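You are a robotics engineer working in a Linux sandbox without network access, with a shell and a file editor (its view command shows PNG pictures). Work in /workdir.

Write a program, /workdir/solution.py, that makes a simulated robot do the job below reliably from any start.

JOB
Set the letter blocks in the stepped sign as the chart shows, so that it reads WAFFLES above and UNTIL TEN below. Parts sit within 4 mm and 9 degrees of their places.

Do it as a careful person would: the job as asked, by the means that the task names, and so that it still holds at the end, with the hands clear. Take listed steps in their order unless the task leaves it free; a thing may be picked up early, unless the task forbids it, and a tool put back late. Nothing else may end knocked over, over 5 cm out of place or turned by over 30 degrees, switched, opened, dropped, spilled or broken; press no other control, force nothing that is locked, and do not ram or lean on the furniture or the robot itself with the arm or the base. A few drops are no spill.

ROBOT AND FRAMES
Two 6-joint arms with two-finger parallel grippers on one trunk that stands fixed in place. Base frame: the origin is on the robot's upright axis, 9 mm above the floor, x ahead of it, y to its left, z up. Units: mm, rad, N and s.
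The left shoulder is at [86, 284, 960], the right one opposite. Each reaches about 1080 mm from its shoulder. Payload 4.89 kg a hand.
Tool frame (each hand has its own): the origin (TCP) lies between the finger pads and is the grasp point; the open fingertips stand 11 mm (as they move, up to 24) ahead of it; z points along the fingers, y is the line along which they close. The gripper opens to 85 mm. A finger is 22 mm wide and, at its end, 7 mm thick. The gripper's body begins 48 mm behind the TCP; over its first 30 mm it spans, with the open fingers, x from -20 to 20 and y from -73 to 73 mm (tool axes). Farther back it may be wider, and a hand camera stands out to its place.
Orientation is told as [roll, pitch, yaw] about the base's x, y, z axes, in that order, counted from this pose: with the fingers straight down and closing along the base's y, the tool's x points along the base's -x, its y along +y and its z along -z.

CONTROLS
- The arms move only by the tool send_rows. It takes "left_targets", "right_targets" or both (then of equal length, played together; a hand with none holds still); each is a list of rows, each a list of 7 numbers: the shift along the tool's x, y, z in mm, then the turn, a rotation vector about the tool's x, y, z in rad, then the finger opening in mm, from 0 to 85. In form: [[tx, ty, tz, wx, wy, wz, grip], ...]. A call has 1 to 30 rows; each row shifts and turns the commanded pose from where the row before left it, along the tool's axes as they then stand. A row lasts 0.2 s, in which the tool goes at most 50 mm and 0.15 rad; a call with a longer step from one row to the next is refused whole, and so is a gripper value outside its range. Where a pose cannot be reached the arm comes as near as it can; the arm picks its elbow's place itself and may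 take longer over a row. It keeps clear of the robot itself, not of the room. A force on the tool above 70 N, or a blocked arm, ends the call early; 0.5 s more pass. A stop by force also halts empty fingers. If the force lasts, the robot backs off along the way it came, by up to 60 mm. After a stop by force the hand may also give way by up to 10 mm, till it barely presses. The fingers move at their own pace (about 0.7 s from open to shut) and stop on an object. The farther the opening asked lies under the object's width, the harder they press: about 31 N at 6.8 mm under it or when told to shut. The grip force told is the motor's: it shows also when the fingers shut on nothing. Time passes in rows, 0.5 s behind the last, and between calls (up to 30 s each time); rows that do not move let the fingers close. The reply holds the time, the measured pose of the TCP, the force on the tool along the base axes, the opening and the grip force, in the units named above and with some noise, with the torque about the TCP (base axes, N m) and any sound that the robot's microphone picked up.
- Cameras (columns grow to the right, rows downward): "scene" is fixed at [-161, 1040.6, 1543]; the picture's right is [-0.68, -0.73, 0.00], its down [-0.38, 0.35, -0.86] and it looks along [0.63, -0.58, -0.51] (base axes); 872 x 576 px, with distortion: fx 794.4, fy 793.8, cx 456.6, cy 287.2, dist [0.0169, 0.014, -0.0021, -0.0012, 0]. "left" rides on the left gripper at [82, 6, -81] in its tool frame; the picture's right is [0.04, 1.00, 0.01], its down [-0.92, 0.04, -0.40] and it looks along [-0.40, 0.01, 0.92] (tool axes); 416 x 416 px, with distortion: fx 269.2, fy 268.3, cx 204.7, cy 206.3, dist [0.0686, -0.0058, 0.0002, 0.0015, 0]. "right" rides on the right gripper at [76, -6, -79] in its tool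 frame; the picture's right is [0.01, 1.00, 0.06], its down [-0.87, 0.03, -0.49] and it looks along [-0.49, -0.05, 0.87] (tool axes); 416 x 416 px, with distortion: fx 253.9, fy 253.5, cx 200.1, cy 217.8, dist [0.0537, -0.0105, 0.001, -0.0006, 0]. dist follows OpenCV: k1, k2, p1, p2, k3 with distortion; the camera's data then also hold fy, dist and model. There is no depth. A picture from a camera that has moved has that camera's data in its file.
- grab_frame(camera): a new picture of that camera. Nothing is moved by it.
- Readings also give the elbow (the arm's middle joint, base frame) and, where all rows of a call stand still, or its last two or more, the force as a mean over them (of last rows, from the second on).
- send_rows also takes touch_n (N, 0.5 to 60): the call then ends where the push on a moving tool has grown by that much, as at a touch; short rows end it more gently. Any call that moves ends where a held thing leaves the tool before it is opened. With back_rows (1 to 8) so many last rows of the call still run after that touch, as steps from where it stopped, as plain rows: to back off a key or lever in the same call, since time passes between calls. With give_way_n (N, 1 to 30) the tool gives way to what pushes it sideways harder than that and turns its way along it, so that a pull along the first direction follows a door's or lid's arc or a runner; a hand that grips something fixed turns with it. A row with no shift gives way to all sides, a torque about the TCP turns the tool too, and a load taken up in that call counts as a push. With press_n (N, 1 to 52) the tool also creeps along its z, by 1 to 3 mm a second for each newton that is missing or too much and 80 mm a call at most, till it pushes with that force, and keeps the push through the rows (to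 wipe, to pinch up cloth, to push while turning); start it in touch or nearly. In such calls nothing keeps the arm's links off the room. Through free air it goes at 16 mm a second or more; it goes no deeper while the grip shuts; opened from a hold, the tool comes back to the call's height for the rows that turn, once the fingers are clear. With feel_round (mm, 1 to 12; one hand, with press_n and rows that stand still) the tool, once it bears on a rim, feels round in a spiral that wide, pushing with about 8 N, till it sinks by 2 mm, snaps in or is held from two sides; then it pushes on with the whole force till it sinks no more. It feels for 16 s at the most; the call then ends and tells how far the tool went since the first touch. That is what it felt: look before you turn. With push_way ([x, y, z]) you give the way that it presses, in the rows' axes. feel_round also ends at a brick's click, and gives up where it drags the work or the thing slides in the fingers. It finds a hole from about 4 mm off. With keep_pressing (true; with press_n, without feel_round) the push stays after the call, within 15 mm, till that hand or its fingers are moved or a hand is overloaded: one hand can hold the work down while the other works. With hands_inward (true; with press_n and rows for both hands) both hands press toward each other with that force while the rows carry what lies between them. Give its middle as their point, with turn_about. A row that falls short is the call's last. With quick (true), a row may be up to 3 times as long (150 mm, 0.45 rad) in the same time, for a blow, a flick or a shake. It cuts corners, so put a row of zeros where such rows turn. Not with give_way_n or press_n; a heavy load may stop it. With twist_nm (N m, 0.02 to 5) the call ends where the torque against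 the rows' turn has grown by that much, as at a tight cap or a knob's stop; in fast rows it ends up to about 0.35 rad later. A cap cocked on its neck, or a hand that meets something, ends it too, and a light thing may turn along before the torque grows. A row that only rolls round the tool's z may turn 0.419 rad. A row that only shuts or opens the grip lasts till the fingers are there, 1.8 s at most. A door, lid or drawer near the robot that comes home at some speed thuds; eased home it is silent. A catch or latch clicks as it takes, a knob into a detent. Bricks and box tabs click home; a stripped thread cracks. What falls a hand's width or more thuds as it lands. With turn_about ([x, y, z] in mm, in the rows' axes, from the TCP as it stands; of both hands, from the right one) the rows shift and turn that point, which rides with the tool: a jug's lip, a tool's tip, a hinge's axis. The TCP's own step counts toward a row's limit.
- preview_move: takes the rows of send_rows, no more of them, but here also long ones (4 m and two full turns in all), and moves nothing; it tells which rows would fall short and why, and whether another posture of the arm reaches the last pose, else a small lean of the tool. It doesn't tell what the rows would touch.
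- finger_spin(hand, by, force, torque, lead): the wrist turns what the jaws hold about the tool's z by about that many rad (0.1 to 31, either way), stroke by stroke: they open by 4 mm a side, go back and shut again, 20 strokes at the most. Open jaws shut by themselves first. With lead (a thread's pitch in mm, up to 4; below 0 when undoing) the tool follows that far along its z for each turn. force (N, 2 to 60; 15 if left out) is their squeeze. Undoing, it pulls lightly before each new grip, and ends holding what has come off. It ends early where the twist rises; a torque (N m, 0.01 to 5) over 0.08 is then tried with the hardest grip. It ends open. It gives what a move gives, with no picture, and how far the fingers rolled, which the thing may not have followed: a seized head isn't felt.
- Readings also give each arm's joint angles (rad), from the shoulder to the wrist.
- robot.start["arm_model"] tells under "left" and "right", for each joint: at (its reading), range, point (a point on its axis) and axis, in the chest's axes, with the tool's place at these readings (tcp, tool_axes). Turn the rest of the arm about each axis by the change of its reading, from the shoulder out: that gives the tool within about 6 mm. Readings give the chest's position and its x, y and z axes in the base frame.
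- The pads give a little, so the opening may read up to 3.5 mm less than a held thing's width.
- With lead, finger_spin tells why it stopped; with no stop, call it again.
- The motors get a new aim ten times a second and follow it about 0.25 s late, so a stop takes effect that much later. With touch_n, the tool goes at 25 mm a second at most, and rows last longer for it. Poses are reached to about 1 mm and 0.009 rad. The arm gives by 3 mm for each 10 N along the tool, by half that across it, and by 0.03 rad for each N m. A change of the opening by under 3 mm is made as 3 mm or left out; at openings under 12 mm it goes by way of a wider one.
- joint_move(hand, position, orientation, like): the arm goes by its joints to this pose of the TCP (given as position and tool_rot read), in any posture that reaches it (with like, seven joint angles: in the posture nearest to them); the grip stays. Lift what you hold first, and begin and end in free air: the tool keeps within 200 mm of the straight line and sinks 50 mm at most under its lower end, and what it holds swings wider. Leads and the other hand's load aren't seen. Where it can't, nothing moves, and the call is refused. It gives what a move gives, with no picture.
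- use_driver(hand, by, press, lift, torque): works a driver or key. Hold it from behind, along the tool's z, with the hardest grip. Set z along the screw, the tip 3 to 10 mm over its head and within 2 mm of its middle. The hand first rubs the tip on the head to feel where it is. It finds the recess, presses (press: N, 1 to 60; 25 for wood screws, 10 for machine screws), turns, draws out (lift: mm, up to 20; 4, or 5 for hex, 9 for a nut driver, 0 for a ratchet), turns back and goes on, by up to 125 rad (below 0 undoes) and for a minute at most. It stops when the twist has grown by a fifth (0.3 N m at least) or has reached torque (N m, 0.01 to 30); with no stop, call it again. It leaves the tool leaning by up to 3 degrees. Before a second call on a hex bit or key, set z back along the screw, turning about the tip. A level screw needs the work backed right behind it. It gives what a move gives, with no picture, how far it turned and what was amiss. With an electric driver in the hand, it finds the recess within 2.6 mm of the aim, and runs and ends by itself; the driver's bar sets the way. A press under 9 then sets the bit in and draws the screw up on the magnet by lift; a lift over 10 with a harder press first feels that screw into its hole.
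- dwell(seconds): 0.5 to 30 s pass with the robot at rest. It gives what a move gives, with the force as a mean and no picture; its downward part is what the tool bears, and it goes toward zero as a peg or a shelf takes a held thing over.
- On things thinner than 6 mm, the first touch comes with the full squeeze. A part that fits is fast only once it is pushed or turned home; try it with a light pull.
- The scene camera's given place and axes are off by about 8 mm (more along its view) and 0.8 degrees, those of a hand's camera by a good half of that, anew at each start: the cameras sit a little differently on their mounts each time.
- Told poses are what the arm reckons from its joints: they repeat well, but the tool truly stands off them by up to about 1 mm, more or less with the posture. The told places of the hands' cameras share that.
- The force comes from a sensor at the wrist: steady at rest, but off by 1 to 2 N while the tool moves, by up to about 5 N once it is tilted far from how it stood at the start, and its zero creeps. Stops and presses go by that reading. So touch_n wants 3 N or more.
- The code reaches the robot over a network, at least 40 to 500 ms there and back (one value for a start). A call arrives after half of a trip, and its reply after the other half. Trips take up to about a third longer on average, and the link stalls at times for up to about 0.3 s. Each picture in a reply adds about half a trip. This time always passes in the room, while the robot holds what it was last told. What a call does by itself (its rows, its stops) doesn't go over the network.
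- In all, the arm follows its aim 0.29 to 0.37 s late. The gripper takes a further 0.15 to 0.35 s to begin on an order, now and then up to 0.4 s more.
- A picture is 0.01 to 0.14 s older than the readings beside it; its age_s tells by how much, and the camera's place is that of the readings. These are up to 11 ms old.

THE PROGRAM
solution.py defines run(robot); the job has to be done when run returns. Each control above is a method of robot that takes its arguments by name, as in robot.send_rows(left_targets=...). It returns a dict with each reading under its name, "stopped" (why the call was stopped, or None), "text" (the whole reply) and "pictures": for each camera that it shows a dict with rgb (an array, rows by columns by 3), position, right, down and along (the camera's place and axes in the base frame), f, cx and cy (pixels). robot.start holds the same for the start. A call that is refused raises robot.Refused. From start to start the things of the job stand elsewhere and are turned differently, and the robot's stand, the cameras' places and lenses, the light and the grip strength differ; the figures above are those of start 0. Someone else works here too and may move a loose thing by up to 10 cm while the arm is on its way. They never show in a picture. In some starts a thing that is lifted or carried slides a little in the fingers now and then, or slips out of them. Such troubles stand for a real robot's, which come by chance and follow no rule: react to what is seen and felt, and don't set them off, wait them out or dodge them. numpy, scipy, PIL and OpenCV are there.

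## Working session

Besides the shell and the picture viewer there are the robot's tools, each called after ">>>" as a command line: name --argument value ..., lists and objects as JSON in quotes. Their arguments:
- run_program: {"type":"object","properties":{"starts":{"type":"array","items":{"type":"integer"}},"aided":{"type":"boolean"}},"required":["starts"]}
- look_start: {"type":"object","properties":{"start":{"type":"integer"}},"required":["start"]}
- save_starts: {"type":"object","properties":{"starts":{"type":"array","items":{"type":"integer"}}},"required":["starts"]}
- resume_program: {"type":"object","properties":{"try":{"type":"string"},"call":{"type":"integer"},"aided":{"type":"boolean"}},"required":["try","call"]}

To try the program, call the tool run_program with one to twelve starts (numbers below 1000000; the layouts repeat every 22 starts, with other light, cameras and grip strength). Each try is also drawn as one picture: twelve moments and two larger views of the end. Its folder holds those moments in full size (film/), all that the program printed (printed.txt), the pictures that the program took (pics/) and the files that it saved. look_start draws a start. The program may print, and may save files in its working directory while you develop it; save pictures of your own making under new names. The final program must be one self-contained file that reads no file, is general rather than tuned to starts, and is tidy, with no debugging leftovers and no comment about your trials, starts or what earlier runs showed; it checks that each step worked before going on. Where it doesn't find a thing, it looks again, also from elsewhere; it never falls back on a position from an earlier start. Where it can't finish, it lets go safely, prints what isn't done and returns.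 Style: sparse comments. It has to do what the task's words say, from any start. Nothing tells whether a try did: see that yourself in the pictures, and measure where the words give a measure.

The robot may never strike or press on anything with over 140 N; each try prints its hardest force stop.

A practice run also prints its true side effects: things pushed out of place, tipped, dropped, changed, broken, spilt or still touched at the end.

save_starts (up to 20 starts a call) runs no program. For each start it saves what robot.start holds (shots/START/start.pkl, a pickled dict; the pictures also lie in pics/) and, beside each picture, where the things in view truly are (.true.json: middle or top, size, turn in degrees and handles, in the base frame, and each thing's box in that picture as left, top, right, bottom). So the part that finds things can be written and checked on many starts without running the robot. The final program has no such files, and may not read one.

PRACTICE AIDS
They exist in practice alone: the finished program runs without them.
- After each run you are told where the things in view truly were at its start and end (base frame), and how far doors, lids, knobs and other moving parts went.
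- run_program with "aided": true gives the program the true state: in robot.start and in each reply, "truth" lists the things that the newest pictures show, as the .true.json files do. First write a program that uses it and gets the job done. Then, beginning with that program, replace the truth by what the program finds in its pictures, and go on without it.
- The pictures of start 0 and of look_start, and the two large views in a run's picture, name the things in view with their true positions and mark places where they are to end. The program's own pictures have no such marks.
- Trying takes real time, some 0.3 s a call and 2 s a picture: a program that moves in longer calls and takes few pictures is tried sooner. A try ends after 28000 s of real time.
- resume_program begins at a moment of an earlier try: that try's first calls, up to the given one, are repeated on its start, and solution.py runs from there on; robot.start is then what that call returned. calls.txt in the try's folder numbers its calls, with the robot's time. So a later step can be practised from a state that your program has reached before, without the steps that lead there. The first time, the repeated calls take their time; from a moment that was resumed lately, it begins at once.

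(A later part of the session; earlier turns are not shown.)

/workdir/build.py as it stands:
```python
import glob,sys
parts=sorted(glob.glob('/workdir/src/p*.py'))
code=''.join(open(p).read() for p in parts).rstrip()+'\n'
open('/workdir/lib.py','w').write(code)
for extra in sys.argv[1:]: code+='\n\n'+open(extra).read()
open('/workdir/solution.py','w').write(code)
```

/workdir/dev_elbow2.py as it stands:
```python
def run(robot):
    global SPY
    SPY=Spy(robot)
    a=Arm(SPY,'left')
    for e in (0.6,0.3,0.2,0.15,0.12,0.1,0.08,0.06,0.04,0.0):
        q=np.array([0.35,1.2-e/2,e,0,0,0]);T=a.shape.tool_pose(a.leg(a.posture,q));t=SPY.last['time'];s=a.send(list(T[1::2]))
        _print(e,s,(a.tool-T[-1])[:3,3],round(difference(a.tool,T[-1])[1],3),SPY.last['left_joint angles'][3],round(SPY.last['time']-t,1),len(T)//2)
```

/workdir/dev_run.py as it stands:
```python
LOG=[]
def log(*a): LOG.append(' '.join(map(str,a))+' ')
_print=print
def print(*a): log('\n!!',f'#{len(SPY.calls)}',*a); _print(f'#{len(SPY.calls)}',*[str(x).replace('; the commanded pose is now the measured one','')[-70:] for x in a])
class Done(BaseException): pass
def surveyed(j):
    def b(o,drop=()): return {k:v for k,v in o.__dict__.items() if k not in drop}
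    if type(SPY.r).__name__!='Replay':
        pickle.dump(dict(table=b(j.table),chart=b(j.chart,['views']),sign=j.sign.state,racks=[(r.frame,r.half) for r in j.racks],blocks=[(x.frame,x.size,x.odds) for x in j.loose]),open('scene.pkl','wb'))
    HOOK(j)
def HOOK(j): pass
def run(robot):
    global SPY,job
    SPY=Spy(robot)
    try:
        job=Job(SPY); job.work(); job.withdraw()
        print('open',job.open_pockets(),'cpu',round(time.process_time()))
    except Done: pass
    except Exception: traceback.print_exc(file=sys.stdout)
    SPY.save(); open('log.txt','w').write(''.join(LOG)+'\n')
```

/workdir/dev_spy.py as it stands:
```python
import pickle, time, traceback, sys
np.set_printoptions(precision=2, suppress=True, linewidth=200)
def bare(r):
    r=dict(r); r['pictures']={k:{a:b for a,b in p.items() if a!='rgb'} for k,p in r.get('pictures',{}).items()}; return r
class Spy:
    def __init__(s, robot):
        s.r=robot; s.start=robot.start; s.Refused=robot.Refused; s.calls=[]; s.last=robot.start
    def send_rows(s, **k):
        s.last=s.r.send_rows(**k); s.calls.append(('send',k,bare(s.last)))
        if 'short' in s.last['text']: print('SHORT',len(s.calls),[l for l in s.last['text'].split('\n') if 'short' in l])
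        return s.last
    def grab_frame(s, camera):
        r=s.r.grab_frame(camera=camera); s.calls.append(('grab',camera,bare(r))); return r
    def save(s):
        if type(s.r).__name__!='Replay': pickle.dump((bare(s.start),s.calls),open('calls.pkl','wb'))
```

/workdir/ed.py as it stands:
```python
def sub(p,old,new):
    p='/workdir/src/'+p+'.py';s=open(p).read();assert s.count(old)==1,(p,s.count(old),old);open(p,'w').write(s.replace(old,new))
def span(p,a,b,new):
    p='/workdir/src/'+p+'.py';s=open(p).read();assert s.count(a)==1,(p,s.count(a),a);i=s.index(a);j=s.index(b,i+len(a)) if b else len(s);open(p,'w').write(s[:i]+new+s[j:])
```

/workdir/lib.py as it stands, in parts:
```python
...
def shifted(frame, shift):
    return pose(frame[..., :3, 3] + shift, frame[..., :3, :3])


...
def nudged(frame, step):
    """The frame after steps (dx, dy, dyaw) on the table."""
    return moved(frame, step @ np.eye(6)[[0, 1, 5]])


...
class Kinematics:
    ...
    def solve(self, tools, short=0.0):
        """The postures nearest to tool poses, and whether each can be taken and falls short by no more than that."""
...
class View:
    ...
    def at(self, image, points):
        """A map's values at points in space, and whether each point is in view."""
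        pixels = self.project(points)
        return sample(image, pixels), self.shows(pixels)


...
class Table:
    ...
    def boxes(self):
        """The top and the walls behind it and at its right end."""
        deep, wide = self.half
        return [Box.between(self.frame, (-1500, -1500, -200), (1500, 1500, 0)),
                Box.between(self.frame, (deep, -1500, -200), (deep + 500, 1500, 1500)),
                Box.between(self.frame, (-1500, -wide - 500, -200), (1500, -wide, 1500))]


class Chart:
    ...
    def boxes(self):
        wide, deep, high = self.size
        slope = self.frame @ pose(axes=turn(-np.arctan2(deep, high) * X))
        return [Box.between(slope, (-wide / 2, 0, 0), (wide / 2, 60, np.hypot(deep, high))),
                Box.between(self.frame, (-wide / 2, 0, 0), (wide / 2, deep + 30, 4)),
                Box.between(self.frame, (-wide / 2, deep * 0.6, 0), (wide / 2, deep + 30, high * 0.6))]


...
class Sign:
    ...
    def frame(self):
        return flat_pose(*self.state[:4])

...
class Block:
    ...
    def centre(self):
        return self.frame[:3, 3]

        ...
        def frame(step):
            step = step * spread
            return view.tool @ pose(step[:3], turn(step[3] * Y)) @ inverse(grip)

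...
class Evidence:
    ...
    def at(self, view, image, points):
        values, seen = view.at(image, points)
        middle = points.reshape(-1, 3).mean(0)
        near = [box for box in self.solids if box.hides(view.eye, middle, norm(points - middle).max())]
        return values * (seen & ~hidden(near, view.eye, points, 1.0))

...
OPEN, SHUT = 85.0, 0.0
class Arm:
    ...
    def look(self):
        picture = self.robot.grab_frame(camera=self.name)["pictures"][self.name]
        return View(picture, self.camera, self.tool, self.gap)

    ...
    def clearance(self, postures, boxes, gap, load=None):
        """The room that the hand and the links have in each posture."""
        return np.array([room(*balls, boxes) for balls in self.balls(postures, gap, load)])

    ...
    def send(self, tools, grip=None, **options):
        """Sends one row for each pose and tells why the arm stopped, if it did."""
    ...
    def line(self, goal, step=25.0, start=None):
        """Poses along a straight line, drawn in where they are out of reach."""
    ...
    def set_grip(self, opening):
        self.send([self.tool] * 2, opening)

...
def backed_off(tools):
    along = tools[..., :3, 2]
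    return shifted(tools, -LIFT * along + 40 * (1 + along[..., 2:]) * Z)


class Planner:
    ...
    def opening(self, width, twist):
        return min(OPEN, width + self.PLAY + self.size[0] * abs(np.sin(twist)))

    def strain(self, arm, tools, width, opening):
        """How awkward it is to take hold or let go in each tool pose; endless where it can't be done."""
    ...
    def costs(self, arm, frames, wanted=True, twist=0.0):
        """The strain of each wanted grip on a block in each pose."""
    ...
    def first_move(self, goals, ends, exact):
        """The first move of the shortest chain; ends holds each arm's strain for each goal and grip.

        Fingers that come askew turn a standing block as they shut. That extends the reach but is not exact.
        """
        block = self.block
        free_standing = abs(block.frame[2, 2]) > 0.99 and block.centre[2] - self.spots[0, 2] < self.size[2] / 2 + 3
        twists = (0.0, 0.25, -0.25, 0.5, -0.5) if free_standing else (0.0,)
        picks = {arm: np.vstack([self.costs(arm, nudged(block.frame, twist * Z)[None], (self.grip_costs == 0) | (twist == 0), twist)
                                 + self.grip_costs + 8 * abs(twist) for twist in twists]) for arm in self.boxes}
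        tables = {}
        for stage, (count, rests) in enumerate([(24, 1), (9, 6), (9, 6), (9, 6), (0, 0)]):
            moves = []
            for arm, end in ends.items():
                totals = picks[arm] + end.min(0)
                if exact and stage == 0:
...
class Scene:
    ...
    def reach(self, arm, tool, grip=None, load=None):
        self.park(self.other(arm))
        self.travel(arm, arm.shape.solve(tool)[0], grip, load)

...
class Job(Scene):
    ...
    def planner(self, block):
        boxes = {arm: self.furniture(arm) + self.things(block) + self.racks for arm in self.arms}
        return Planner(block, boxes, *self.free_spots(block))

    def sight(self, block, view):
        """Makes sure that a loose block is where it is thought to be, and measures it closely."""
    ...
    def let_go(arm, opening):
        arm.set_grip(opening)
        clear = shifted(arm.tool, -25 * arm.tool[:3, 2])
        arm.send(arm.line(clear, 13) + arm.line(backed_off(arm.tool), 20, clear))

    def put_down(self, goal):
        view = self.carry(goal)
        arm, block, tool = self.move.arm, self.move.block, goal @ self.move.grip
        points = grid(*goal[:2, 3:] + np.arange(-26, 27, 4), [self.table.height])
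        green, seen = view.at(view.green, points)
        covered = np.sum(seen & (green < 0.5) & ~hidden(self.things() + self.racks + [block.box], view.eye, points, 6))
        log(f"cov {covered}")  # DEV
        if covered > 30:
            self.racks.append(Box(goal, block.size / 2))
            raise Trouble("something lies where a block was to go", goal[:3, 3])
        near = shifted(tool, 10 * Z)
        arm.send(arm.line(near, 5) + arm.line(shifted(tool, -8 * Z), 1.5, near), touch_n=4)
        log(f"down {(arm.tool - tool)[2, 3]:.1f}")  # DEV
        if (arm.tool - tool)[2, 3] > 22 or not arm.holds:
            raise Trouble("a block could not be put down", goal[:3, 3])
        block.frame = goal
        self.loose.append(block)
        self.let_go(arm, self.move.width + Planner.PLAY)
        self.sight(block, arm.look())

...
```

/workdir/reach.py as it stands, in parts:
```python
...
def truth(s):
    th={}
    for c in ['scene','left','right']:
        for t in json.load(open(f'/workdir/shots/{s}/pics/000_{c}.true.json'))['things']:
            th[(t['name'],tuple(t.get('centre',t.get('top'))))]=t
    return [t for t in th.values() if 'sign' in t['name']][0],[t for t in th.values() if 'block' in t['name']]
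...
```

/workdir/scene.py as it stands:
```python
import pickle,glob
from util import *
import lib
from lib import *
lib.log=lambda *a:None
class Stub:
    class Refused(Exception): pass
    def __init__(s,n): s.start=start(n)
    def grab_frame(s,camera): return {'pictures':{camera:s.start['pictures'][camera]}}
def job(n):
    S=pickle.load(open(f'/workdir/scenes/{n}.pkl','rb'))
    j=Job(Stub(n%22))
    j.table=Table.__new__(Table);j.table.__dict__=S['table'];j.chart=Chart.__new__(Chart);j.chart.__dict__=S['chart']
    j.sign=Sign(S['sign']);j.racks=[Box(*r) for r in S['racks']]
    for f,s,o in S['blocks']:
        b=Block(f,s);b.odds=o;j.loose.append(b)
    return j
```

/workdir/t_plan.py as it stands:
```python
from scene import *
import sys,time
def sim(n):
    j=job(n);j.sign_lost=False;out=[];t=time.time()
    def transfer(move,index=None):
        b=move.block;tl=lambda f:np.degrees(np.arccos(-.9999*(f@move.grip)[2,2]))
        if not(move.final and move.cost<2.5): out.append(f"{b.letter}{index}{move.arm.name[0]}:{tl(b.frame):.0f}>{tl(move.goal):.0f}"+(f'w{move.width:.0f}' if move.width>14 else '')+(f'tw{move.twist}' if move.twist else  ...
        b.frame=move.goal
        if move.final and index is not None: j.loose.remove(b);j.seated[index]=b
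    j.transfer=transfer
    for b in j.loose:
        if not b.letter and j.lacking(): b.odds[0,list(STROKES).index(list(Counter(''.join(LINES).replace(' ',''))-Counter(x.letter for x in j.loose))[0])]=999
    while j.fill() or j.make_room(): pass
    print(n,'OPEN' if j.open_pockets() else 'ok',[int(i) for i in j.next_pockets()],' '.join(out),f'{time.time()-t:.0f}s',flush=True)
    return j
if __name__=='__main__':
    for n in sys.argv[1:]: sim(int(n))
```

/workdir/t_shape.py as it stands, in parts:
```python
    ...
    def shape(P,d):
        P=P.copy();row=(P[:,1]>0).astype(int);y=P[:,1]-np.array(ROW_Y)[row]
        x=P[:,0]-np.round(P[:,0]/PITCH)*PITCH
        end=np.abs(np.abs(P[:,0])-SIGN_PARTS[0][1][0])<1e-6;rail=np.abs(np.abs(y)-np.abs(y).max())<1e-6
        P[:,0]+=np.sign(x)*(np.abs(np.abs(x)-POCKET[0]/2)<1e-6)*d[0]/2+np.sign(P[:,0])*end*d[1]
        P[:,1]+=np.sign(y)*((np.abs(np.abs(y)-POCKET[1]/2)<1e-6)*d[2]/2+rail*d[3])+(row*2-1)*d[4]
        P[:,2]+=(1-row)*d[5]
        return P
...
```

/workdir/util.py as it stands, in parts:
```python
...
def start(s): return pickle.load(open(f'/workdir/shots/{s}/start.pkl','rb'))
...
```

>>> run_program --starts '[124]' --aided true

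```text
start 124: the program crashed; ended at 3 s after 2 calls; force stops 0; side effects: none; picture: runs/017_start124/film.png
truly, at the start (base frame, mm): stepped sign middle [911.0, 76.0, 768.0], turned -97.0 degrees; letter n block middle [904.0, 301.0, 761.0], turned 64.0 degrees; letter f block middle [932.0, 512.0, 761.0], turned 12.0 degrees; letter s block middle [642.0, 531.0, 761.0], turned 1.0 degrees; letter f block middle [916.0, 349.0, 761.0], turned 1.0 degrees; letter l block middle [741.0, 246.0, 761.0], turned 45.0 degrees; letter w block middle [682.0, 152.0, 761.0], turned 23.0 degrees; letter t block middle [758.0, 506.0, 752.0], turned 43.0 degrees; letter t block middle [759.0, 189.0, 761.0], turned 65.0 degrees; letter a block middle [647.0, -257.0, 761.0], turned 120.0 degrees; letter n block middle [639.0, -174.0, 761.0], turned -115.0 degrees; letter l block middle [770.0, 126.0, 761.0], turned 118.0 degrees; letter e block middle [799.0, -13.0, 761.0], turned 136.0 degrees; letter i block middle [644.0, 60.0, 761.0], turned -117.0 degrees; letter u block middle [1033.0, -166.0, 761.0], turned 15.0 degrees; letter e block middle [921.0, -140.0, 761.0], turned 174.0 degrees
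truly, at the end (base frame, mm): stepped sign middle [911.0, 76.0, 768.0], turned -97.0 degrees; letter n block middle [904.0, 301.0, 761.0], turned 64.0 degrees; letter f block middle [932.0, 512.0, 761.0], turned 12.0 degrees; letter s block middle [642.0, 531.0, 761.0], turned 1.0 degrees; letter f block middle [916.0, 349.0, 761.0], turned 1.0 degrees; letter l block middle [741.0, 246.0, 761.0], turned 45.0 degrees; letter w block middle [682.0, 152.0, 761.0], turned 23.0 degrees; letter t block middle [758.0, 506.0, 752.0], turned 43.0 degrees; letter t block middle [759.0, 189.0, 761.0], turned 65.0 degrees; letter a block middle [647.0, -257.0, 761.0], turned 120.0 degrees; letter n block middle [639.0, -174.0, 761.0], turned -115.0 degrees; letter l block middle [770.0, 126.0, 761.0], turned 118.0 degrees; letter i block middle [644.0, 60.0, 761.0], turned -117.0 degrees; letter u block middle [1033.0, -166.0, 761.0], turned 15.0 degrees; letter e block middle [921.0, -140.0, 761.0], turned 174.0 degrees; letter rack middle [721.0, 385.0, 744.0], turned -75.0 degrees
Traceback (most recent call last):
  File "solution.py", line 1877, in run
    _print(e,s,(a.tool-T[-1])[:3,3],round(difference(a.tool,T[-1])[1],3),SPY.last['left_joint angles'][3],round(SPY.last['time']-t,1),len(T)//2)
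    ^^^^^^
NameError: name '_print' is not defined. Did you mean: 'print'?
```

View /workdir/tmp/m.png

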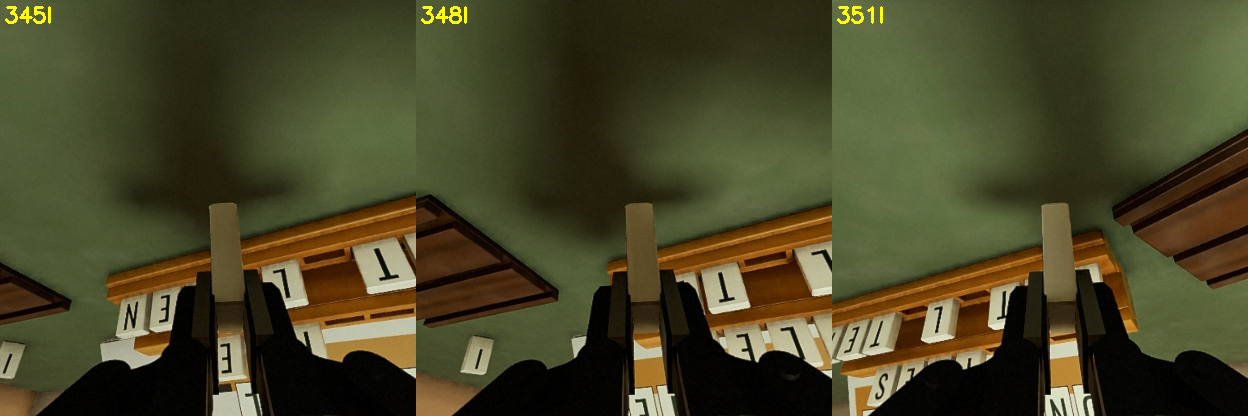

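```bash
cd /workdir && sed -i 's/_print/print/' dev_elbow2.py && python3 - <<'E'
from ed import *
sub('p8_set',"""        green, seen = view.at(view.green, points)
        covered = np.sum(seen & (green < 0.5) &""","""        pale, seen = view.at(view.pale, points)
        covered = np.sum(seen & (pale > 0.5) &""")
sub('p8_set',"covered > 30","covered > 15")
E
python3 build.py dev_spy.py dev_elbow2.py; cat > t_why.py <<'E'
from scene import *
import sys
j=job(int(sys.argv[1]));j.sign_lost=False
b=max((b for b in j.loose if b.letter==sys.argv[2]),key=lambda b:b.centre[0]);P=j.planner(b);print(b.centre)
for arm in j.arms:
  for tw in (0,.25,-.25,.5,-.5,.75,-.75):
    for g,w,c in zip(P.grips,P.widths,P.grip_costs):
        t=(nudged(b.frame,tw*Z)@g)[None]
        if t[0,2,2]>-.3 or (tw and c): continue
        p,f=arm.shape.solve(t,8)
        if not f[0]: continue
        sh=next(s for s in np.arange(-60,9,.5) if arm.shape.solve(t,s)[1][0]);o=P.opening(w,tw)
        cl=np.array([arm.clearance(p,[x],o)[:,0] for x in P.boxes[arm]])
        print(arm.name,tw,w.round(),c,'tilt',round(np.degrees(np.arccos(-t[0,2,2]))),'short',sh,p[0].round(2),cl.min(0).round(),cl.argmin(0),P.strain(arm,t,w,o).round(1))
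E
python3 t_why.py 113 I
```

```text
[1071.752  -88.705  754.454]
right 0 11.0 0.4 tilt 38 short 5.5 [ 0.09  1.59  0.11 -0.54  0.39 -2.58] [  5. -64.] [0 2] [inf]
right 0 11.0 0.4 tilt 38 short 5.5 [ 0.09  1.59  0.11 -0.54  0.39  0.56] [  5. -64.] [0 2] [inf]
right 0 11.0 0.4 tilt 45 short -6.0 [ 0.07  1.55  0.27 -0.66  0.47 -2.61] [  4. -76.] [0 2] [inf]
right 0 11.0 0.4 tilt 45 short -6.0 [ 0.07  1.55  0.27 -0.66  0.47  0.53] [  4. -76.] [0 2] [inf]
right 0 11.0 0.4 tilt 52 short -11.5 [ 0.06  1.55  0.35 -0.78  0.54 -2.66] [  4. -87.] [0 2] [inf]
right 0 11.0 0.4 tilt 52 short -11.5 [ 0.06  1.55  0.35 -0.78  0.54  0.48] [-11. -87.] [0 2] [inf]
right 0 11.0 0.4 tilt 60 short -9.5 [ 0.04  1.61  0.33 -0.92  0.61 -2.73] [  5. -96.] [0 2] [inf]
right 0 11.0 0.4 tilt 60 short -9.5 [ 0.04  1.61  0.33 -0.92  0.61  0.41] [-28. -96.] [0 2] [inf]
right 0 11.0 0.4 tilt 68 short -0.5 [ 0.03  1.75  0.15 -1.06  0.66 -2.81] [  -1. -104.] [0 2] [inf]
right 0 11.0 0.4 tilt 68 short -0.5 [ 0.03  1.75  0.15 -1.06  0.66  0.33] [ -45. -104.] [0 2] [inf]
right 0 11.0 0.0 tilt 45 short 0.5 [ 0.08  1.6   0.11 -0.66  0.46 -2.62] [ 27. -72.] [0 2] [inf]
right 0 11.0 0.0 tilt 45 short 0.5 [ 0.08  1.6   0.11 -0.66  0.46  0.52] [ 21. -72.] [24  2] [inf]
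right 0 11.0 0.0 tilt 53 short -7.0 [ 0.06  1.56  0.29 -0.78  0.54 -2.67] [ 28. -83.] [0 2] [inf]
right 0 11.0 0.0 tilt 53 short -7.0 [ 0.06  1.56  0.29 -0.78  0.54  0.47] [ 13. -83.] [0 2] [inf]
right 0 11.0 0.0 tilt 60 short -7.0 [ 0.05  1.6   0.29 -0.92  0.6  -2.73] [ 19. -93.] [24  2] [inf]
right 0 11.0 0.0 tilt 60 short -7.0 [ 0.05  1.6   0.29 -0.92  0.6   0.41] [ -4. -93.] [0 2] [inf]
right -0.25 11.0 0.0 tilt 38 short 3.5 [ 0.13  1.57  0.11 -0.62  0.23 -2.84] [ 27. -28.] [0 2] [inf]
right -0.25 11.0 0.0 tilt 38 short 3.5 [ 0.13  1.57  0.11 -0.62  0.23  0.31] [  7. -28.] [24  2] [inf]
right -0.25 11.0 0.0 tilt 45 short -11.0 [ 0.12  1.49  0.35 -0.75  0.27 -2.86] [ 27. -35.] [0 2] [inf]
right -0.25 11.0 0.0 tilt 45 short -11.0 [ 0.12  1.49  0.35 -0.75  0.27  0.28] [ -4. -35.] [24  2] [inf]
right -0.25 11.0 0.0 tilt 53 short -19.0 [ 0.11  1.49  0.45 -0.88  0.31 -2.89] [ 23. -41.] [24  2] [inf]
right -0.25 11.0 0.0 tilt 53 short -19.0 [ 0.11  1.49  0.45 -0.88  0.31  0.25] [ -9. -41.] [24  2] [inf]
right -0.25 11.0 0.0 tilt 60 short -21.0 [ 0.11  1.52  0.47 -1.01  0.35 -2.93] [  7. -47.] [24  2] [inf]
right -0.25 11.0 0.0 tilt 60 short -21.0 [ 0.11  1.52  0.47 -1.01  0.35  0.21] [ -8. -47.] [24  2] [inf]
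right -0.5 11.0 0.0 tilt 38 short 2.5 [ 0.18  1.57  0.11 -0.65  0.05  0.07] [10.  7.] [31  2] [inf]
right -0.5 11.0 0.0 tilt 45 short -12.0 [ 0.17  1.49  0.37 -0.78  0.06  0.06] [1. 6.] [24  2] [inf]
right -0.5 11.0 0.0 tilt 53 short -20.5 [ 0.17  1.48  0.47 -0.91  0.07  0.06] [-3.  5.] [24  2] [inf]
right -0.5 11.0 0.0 tilt 60 short -22.5 [ 0.17  1.52  0.49 -1.05  0.08  0.05] [-18.   2.] [35 35] [inf]
right -0.75 11.0 0.0 tilt 45 short -3.0 [ 0.23  1.56  0.21 -0.77 -0.15 -0.15] [ 4. 32.] [31 30] [1.4]
right -0.75 11.0 0.0 tilt 53 short -10.0 [ 0.23  1.54  0.34 -0.9  -0.17 -0.13] [-1.  2.] [35 30] [inf]
right -0.75 11.0 0.0 tilt 60 short -11.0 [ 0.24  1.58  0.35 -1.04 -0.19 -0.11] [-18. -21.] [35 30] [inf]
```

>>> run_program --starts '[124]' --aided true

```text
start 124: the program ran to its end; ended at 15 s after 11 calls; force stops 0; side effects: none; picture: runs/018_start124/film.png
truly, at the start (base frame, mm): stepped sign middle [911.0, 76.0, 768.0], turned -97.0 degrees; letter n block middle [904.0, 301.0, 761.0], turned 64.0 degrees; letter f block middle [932.0, 512.0, 761.0], turned 12.0 degrees; letter s block middle [642.0, 531.0, 761.0], turned 1.0 degrees; letter f block middle [916.0, 349.0, 761.0], turned 1.0 degrees; letter l block middle [741.0, 246.0, 761.0], turned 45.0 degrees; letter w block middle [682.0, 152.0, 761.0], turned 23.0 degrees; letter t block middle [758.0, 506.0, 752.0], turned 43.0 degrees; letter t block middle [759.0, 189.0, 761.0], turned 65.0 degrees; letter a block middle [647.0, -257.0, 761.0], turned 120.0 degrees; letter n block middle [639.0, -174.0, 761.0], turned -115.0 degrees; letter l block middle [770.0, 126.0, 761.0], turned 118.0 degrees; letter e block middle [799.0, -13.0, 761.0], turned 136.0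 degrees; letter i block middle [644.0, 60.0, 761.0], turned -117.0 degrees; letter u block middle [1033.0, -166.0, 761.0], turned 15.0 degrees; letter e block middle [921.0, -140.0, 761.0], turned 174.0 degrees
truly, at the end (base frame, mm): stepped sign middle [911.0, 76.0, 768.0], turned -97.0 degrees; letter n block middle [904.0, 301.0, 761.0], turned 64.0 degrees; letter f block middle [932.0, 512.0, 761.0], turned 12.0 degrees; letter s block middle [642.0, 531.0, 761.0], turned 1.0 degrees; letter f block middle [916.0, 349.0, 761.0], turned 1.0 degrees; letter l block middle [741.0, 246.0, 761.0], turned 45.0 degrees; letter w block middle [682.0, 152.0, 761.0], turned 23.0 degrees; letter t block middle [758.0, 506.0, 752.0], turned 43.0 degrees; letter t block middle [759.0, 189.0, 761.0], turned 65.0 degrees; letter a block middle [647.0, -257.0, 761.0], turned 120.0 degrees; letter n block middle [639.0, -174.0, 761.0], turned -115.0 degrees; letter l block middle [770.0, 126.0, 761.0], turned 118.0 degrees; letter e block middle [799.0, -13.0, 761.0], turned 136.0 degrees; letter i block middle [644.0, 60.0, 761.0], turned -117.0 degrees; letter u block middle [1033.0, -166.0, 761.0], turned 15.0 degrees; letter e block middle [921.0, -140.0, 761.0], turned 174.0 degrees
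0.6 None [-0.85  0.77 -0.51] 0.004 0.604 3.1 11
0.3 None [ 0.39 -0.06  0.79] 0.005 0.297 1.6 4
0.2 None [ 0.57 -0.19 -0.73] 0.008 0.136 1.1 2
0.15 None [-0.47 -0.47  0.09] 0.01 0.175 1.2 2
0.12 None [-0.36  0.51  0.05] 0.003 0.131 1.1 2
0.1 None [ 0.63 -0.48  0.09] 0.003 0.084 1.2 2
0.08 None [-0.2   0.27  0.17] 0.005 0.11 1.1 2
0.06 None [-0.56  0.13 -0.33] 0.005 0.112 1.3 2
0.04 None [ 0.25 -0.37 -0.2 ] 0.006 0.08 2.0 2
0.0 None [-0.42  0.39 -0.04] 0.004 0.072 1.3 2
```

```bash
cd /workdir && python3 - <<'E'
from scene import *
st=start(3)
print(st['arm_model']['right']['range'],st['arm_model']['left']['range'])
j=job(113);b=[b for b in j.loose if b.letter=='I'][0];P=j.planner(b)
for i in (2,24,30,31,35): x=P.boxes[j.arms[1]][i];print(i,x.frame[:3,3],x.half)
print(j.table.frame[:3,3],j.table.half)
for n in range(22):
    g,B=truth(n)[:2]
    far=[(min(np.hypot(t['centre'][0]-60,t['centre'][1]-s) for s in(420,-420)).round(),t['name'][7],t['centre'][:2],t['yaw']) for t in (B.values() if isinstance(B,dict) else B)]
    print(n,len(far),[(int(a),b,c,d) for a,b,c,d in sorted(far)[::-1] if a>985])
E
```

```text
[[-2.96706, 2.96706], [-1.65806, 1.95477], [0.0, 0.0], [0.03491, 2.86234], [-1.15192, 4.76475], [-2.96706, 2.96706], [-3.05433, 3.05433]] [[-2.96706, 2.96706], [-1.65806, 1.95477], [0.0, 0.0], [0.03491, 2.86234], [-1.15192, 4.76475], [-2.96706, 2.96706], [-3.05433, 3.05433]]
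2 [1146.914 -548.004 1381.887] [1500.  250.  850.]
24 [ 919.533 -166.047  754.454] [15.045  5.642 22.568]
30 [820.779 -78.275 760.454] [15.045  5.642 22.568]
31 [ 901.904 -113.79   760.454] [15.045  5.642 22.568]
35 [884.564 -59.546 738.887] [87.073 88.817  7.   ]
[945.717 274.221 731.887] [355.039 596.484]
0 15 []
1 15 []
2 15 [(1021, 'i', [1045.0, -151.0], -62.0)]
3 15 [(1064, 'i', [1072.0, -90.0], -138.0), (1016, 'l', [1006.0, 50.0], -86.0)]
4 15 [(1022, 'u', [1054.0, 182.0], -121.0)]
5 15 [(1041, 'w', [1081.0, 218.0], 110.0)]
6 15 [(995, 'n', [1047.0, 298.0], -145.0), (988, 'u', [973.0, 42.0], -8.0)]
7 15 [(1030, 'n', [1054.0, -150.0], 118.0), (997, 't', [1057.0, 438.0], 27.0)]
8 15 []
9 15 []
10 15 []
11 15 [(990, 'n', [1025.0, -201.0], -175.0)]
12 15 [(1009, 'e', [1043.0, -193.0], -31.0)]
13 15 [(991, 'n', [1048.0, -340.0], 148.0)]
14 15 [(1006, 'u', [1033.0, -166.0], 15.0)]
15 15 [(1064, 'e', [1040.0, 6.0], -104.0)]
16 15 []
17 15 []
18 15 [(1007, 'e', [997.0, 50.0], -113.0)]
19 15 []
20 15 []
21 15 [(993, 'e', [1010.0, -131.0], 14.0)]
```

View /workdir/runs/016_start113/film.png

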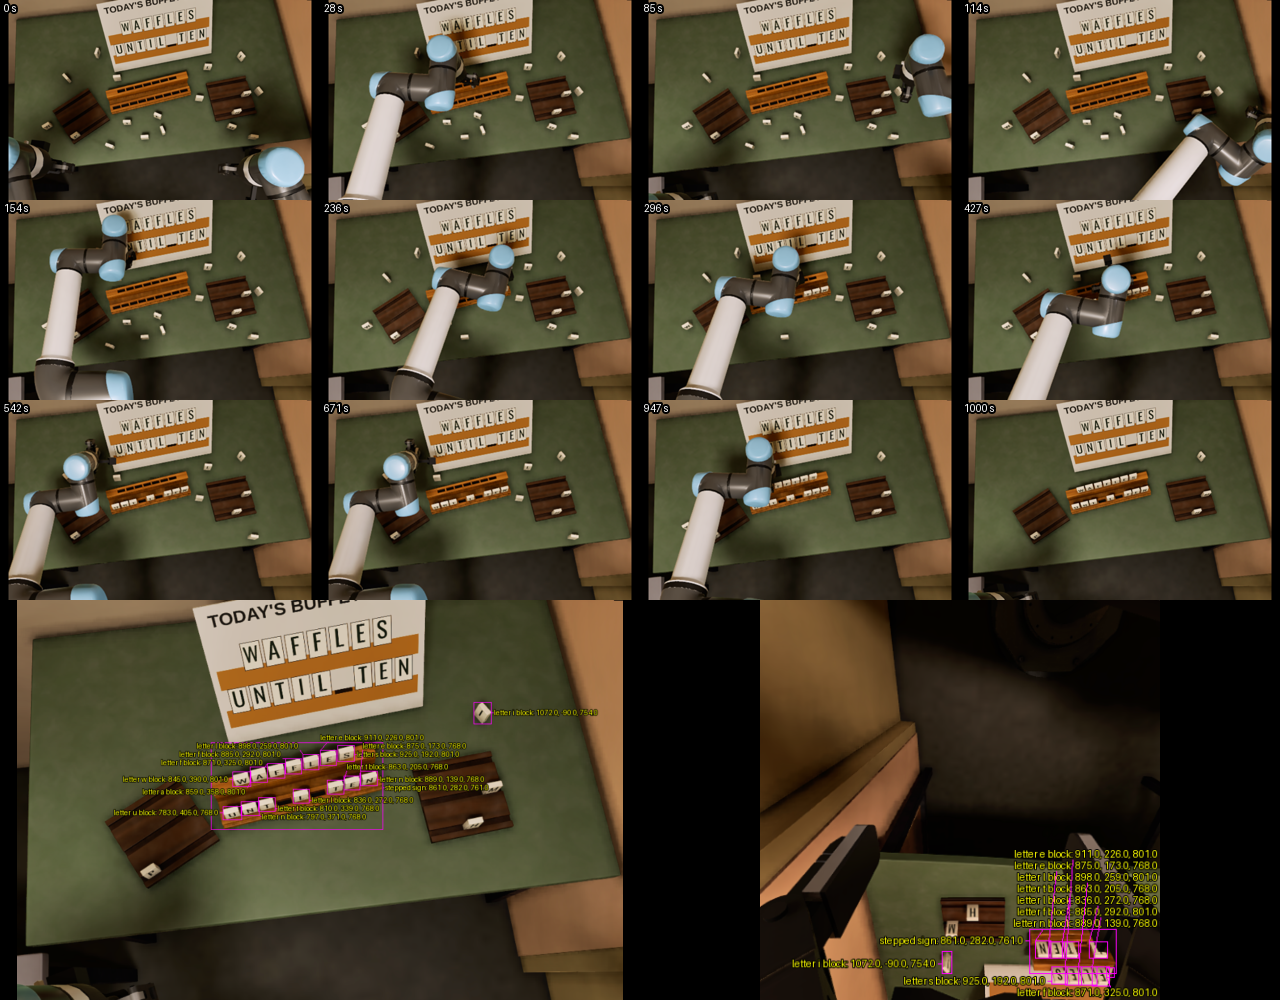

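```bash
cd /workdir && cat > dev_twist.py <<'E'
def HOOK(j):
    used=[]
    for tw in (0.375,0.5,0.625,0.75,0.875,1.0):
        best=None
        for b in j.loose:
            if b in used or b.letter in ('P','H','M'): continue
            P=j.planner(b)
            for arm in j.arms:
                for t in (tw,-tw):
                    c=P.costs(arm,nudged(b.frame,t*Z)[None],(P.grip_costs==0)&(abs(P.grips[:,2,2]+.707)<.02),t)[0]
                    if best is None or c.min()<best[0]: best=(c.min(),b,arm,t,P.grips[c.argmin()],P.opening(b.size[1],t))
        c,b,arm,t,g,o=best;used.append(b)
        j.reach(arm,backed_off(nudged(b.frame,t*Z)@g),o);j.sight(b,arm.look())
        tool=nudged(b.frame,t*Z)@g;near=shifted(tool,-28*tool[:3,2])
        met=arm.send(arm.line(near,5)+arm.line(tool,5,near),touch_n=6);G=[]
        for _ in range(4): arm.set_grip(SHUT);G.append(arm.gap)
        arm.look();f=arm.force
        arm.send(arm.line(shifted(tool,20*Z)));G.append(arm.gap);arm.send([arm.tool]*20);G.append(arm.gap)
        arm.send(arm.line(tool,5),touch_n=4)
        j.let_go(arm,o);arm.look()
        _print(b.letter,arm.name,t,round(c,1),met,G,f)
    raise Done
E
python3 build.py dev_spy.py dev_run.py dev_twist.py
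```

```text
(no output)
```

>>> run_program --starts '[125]' --aided true

```text
start 125: the program ran to its end; ended at 380 s after 163 calls; force stops 0; side effects: none; picture: runs/019_start125/film.png
truly, at the start (base frame, mm): stepped sign middle [725.0, 273.0, 770.0], turned -51.0 degrees; letter n block middle [538.0, 523.0, 763.0], turned -153.0 degrees; letter f block middle [570.0, 451.0, 763.0], turned -27.0 degrees; letter s block middle [804.0, 688.0, 763.0], turned -173.0 degrees; letter f block middle [902.0, 426.0, 763.0], turned 65.0 degrees; letter l block middle [708.0, 697.0, 763.0], turned -4.0 degrees; letter w block middle [896.0, 591.0, 763.0], turned -48.0 degrees; letter t block middle [527.0, 568.0, 763.0], turned 64.0 degrees; letter t block middle [872.0, 358.0, 763.0], turned -168.0 degrees; letter a block middle [914.0, 273.0, 763.0], turned -180.0 degrees; letter n block middle [870.0, 84.0, 763.0], turned -145.0 degrees; letter l block middle [729.0, -118.0, 763.0], turned 137.0 degrees; letter e block middle [695.0, 14.0, 763.0], turned 170.0 degrees; letter i block middle [942.0, 214.0, 763.0], turned -51.0 degrees; letter u block middle [879.0, -213.0, 763.0], turned 86.0 degrees; letter e block middle [1040.0, 6.0, 763.0], turned -104.0 degrees
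truly, at the end (base frame, mm): stepped sign middle [725.0, 273.0, 770.0], turned -51.0 degrees; letter n block middle [538.0, 523.0, 763.0], turned -153.0 degrees; letter f block middle [572.0, 443.0, 763.0], turned -77.0 degrees; letter s block middle [804.0, 688.0, 763.0], turned -173.0 degrees; letter f block middle [902.0, 426.0, 763.0], turned 65.0 degrees; letter l block middle [710.0, 697.0, 763.0], turned 17.0 degrees; letter w block middle [896.0, 591.0, 763.0], turned -48.0 degrees; letter t block middle [526.0, 568.0, 763.0], turned 64.0 degrees; letter t block middle [875.0, 360.0, 763.0], turned -140.0 degrees; letter a block middle [914.0, 273.0, 763.0], turned -180.0 degrees; letter n block middle [871.0, 86.0, 763.0], turned -110.0 degrees; letter l block middle [729.0, -118.0, 763.0], turned 137.0 degrees; letter i block middle [942.0, 214.0, 763.0], turned -51.0 degrees; letter u block middle [879.0, -213.0, 763.0], turned 126.0 degrees; letter e block middle [1040.0, 6.0, 763.0], turned -104.0 degrees; letter p block middle [654.0, 628.0, 769.0], turned -115.0 degrees
L left 0.375 0.8 None [11.1, 11.1, 11.1, 11.1, 11.1, 11.1] [-1.1 -1.3 -0.4]
T left 0.5 0.8 None [11.1, 11.1, 11.1, 11.1, 11.1, 11.1] [-1.7 -1.1 -1.1]
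N left 0.625 0.8 None [11.1, 11.1, 11.1, 11.1, 11.1, 11.1] [-0.4  1.6  2.3]
U right 0.75 0.8 None [11.1, 11.1, 11.1, 11.1, 11.1, 11.1] [ 1.1  1.8 -0.3]
F left -0.875 0.8 None [11.1, 11.1, 11.1, 11.1, 11.1, 11.1] [-0.6  1.   2.9]
T left 1.0 0.8 None [30.8, 30.8, 30.8, 30.8, 30.8, 30.8] [-0.7  0.4  2.2]
```

```bash
cd /workdir && python3 - <<'E'
from ed import *
sub('p6_arm',"twists = (0.0, 0.25, -0.25, 0.5, -0.5) if free_standing else (0.0,)","twists = sorted(np.arange(-6, 7) / 8, key=abs) if free_standing else [0.0]")
E
python3 build.py dev_spy.py dev_run.py; python3 t_surv.py 019;  (python3 t_plan.py 113 & python3 t_plan.py 125; wait)
```

```text
125 sign [0.3 0.2] tab [ 710. 1204.] 14 racks 2 err 1.2 [('M', [882.0, -98.0, 769.0]), ('H', [799.0, -70.0, 769.0]), ('P', [654.0, 628.0, 769.0])]
125 ok [] U0r:30>30 E14l:38>38w30 35s
113 ok [] I3r:45>45tw-0.75 N1r:15>15w30 L13l:30>30w30 F11l:30>30 65s
```

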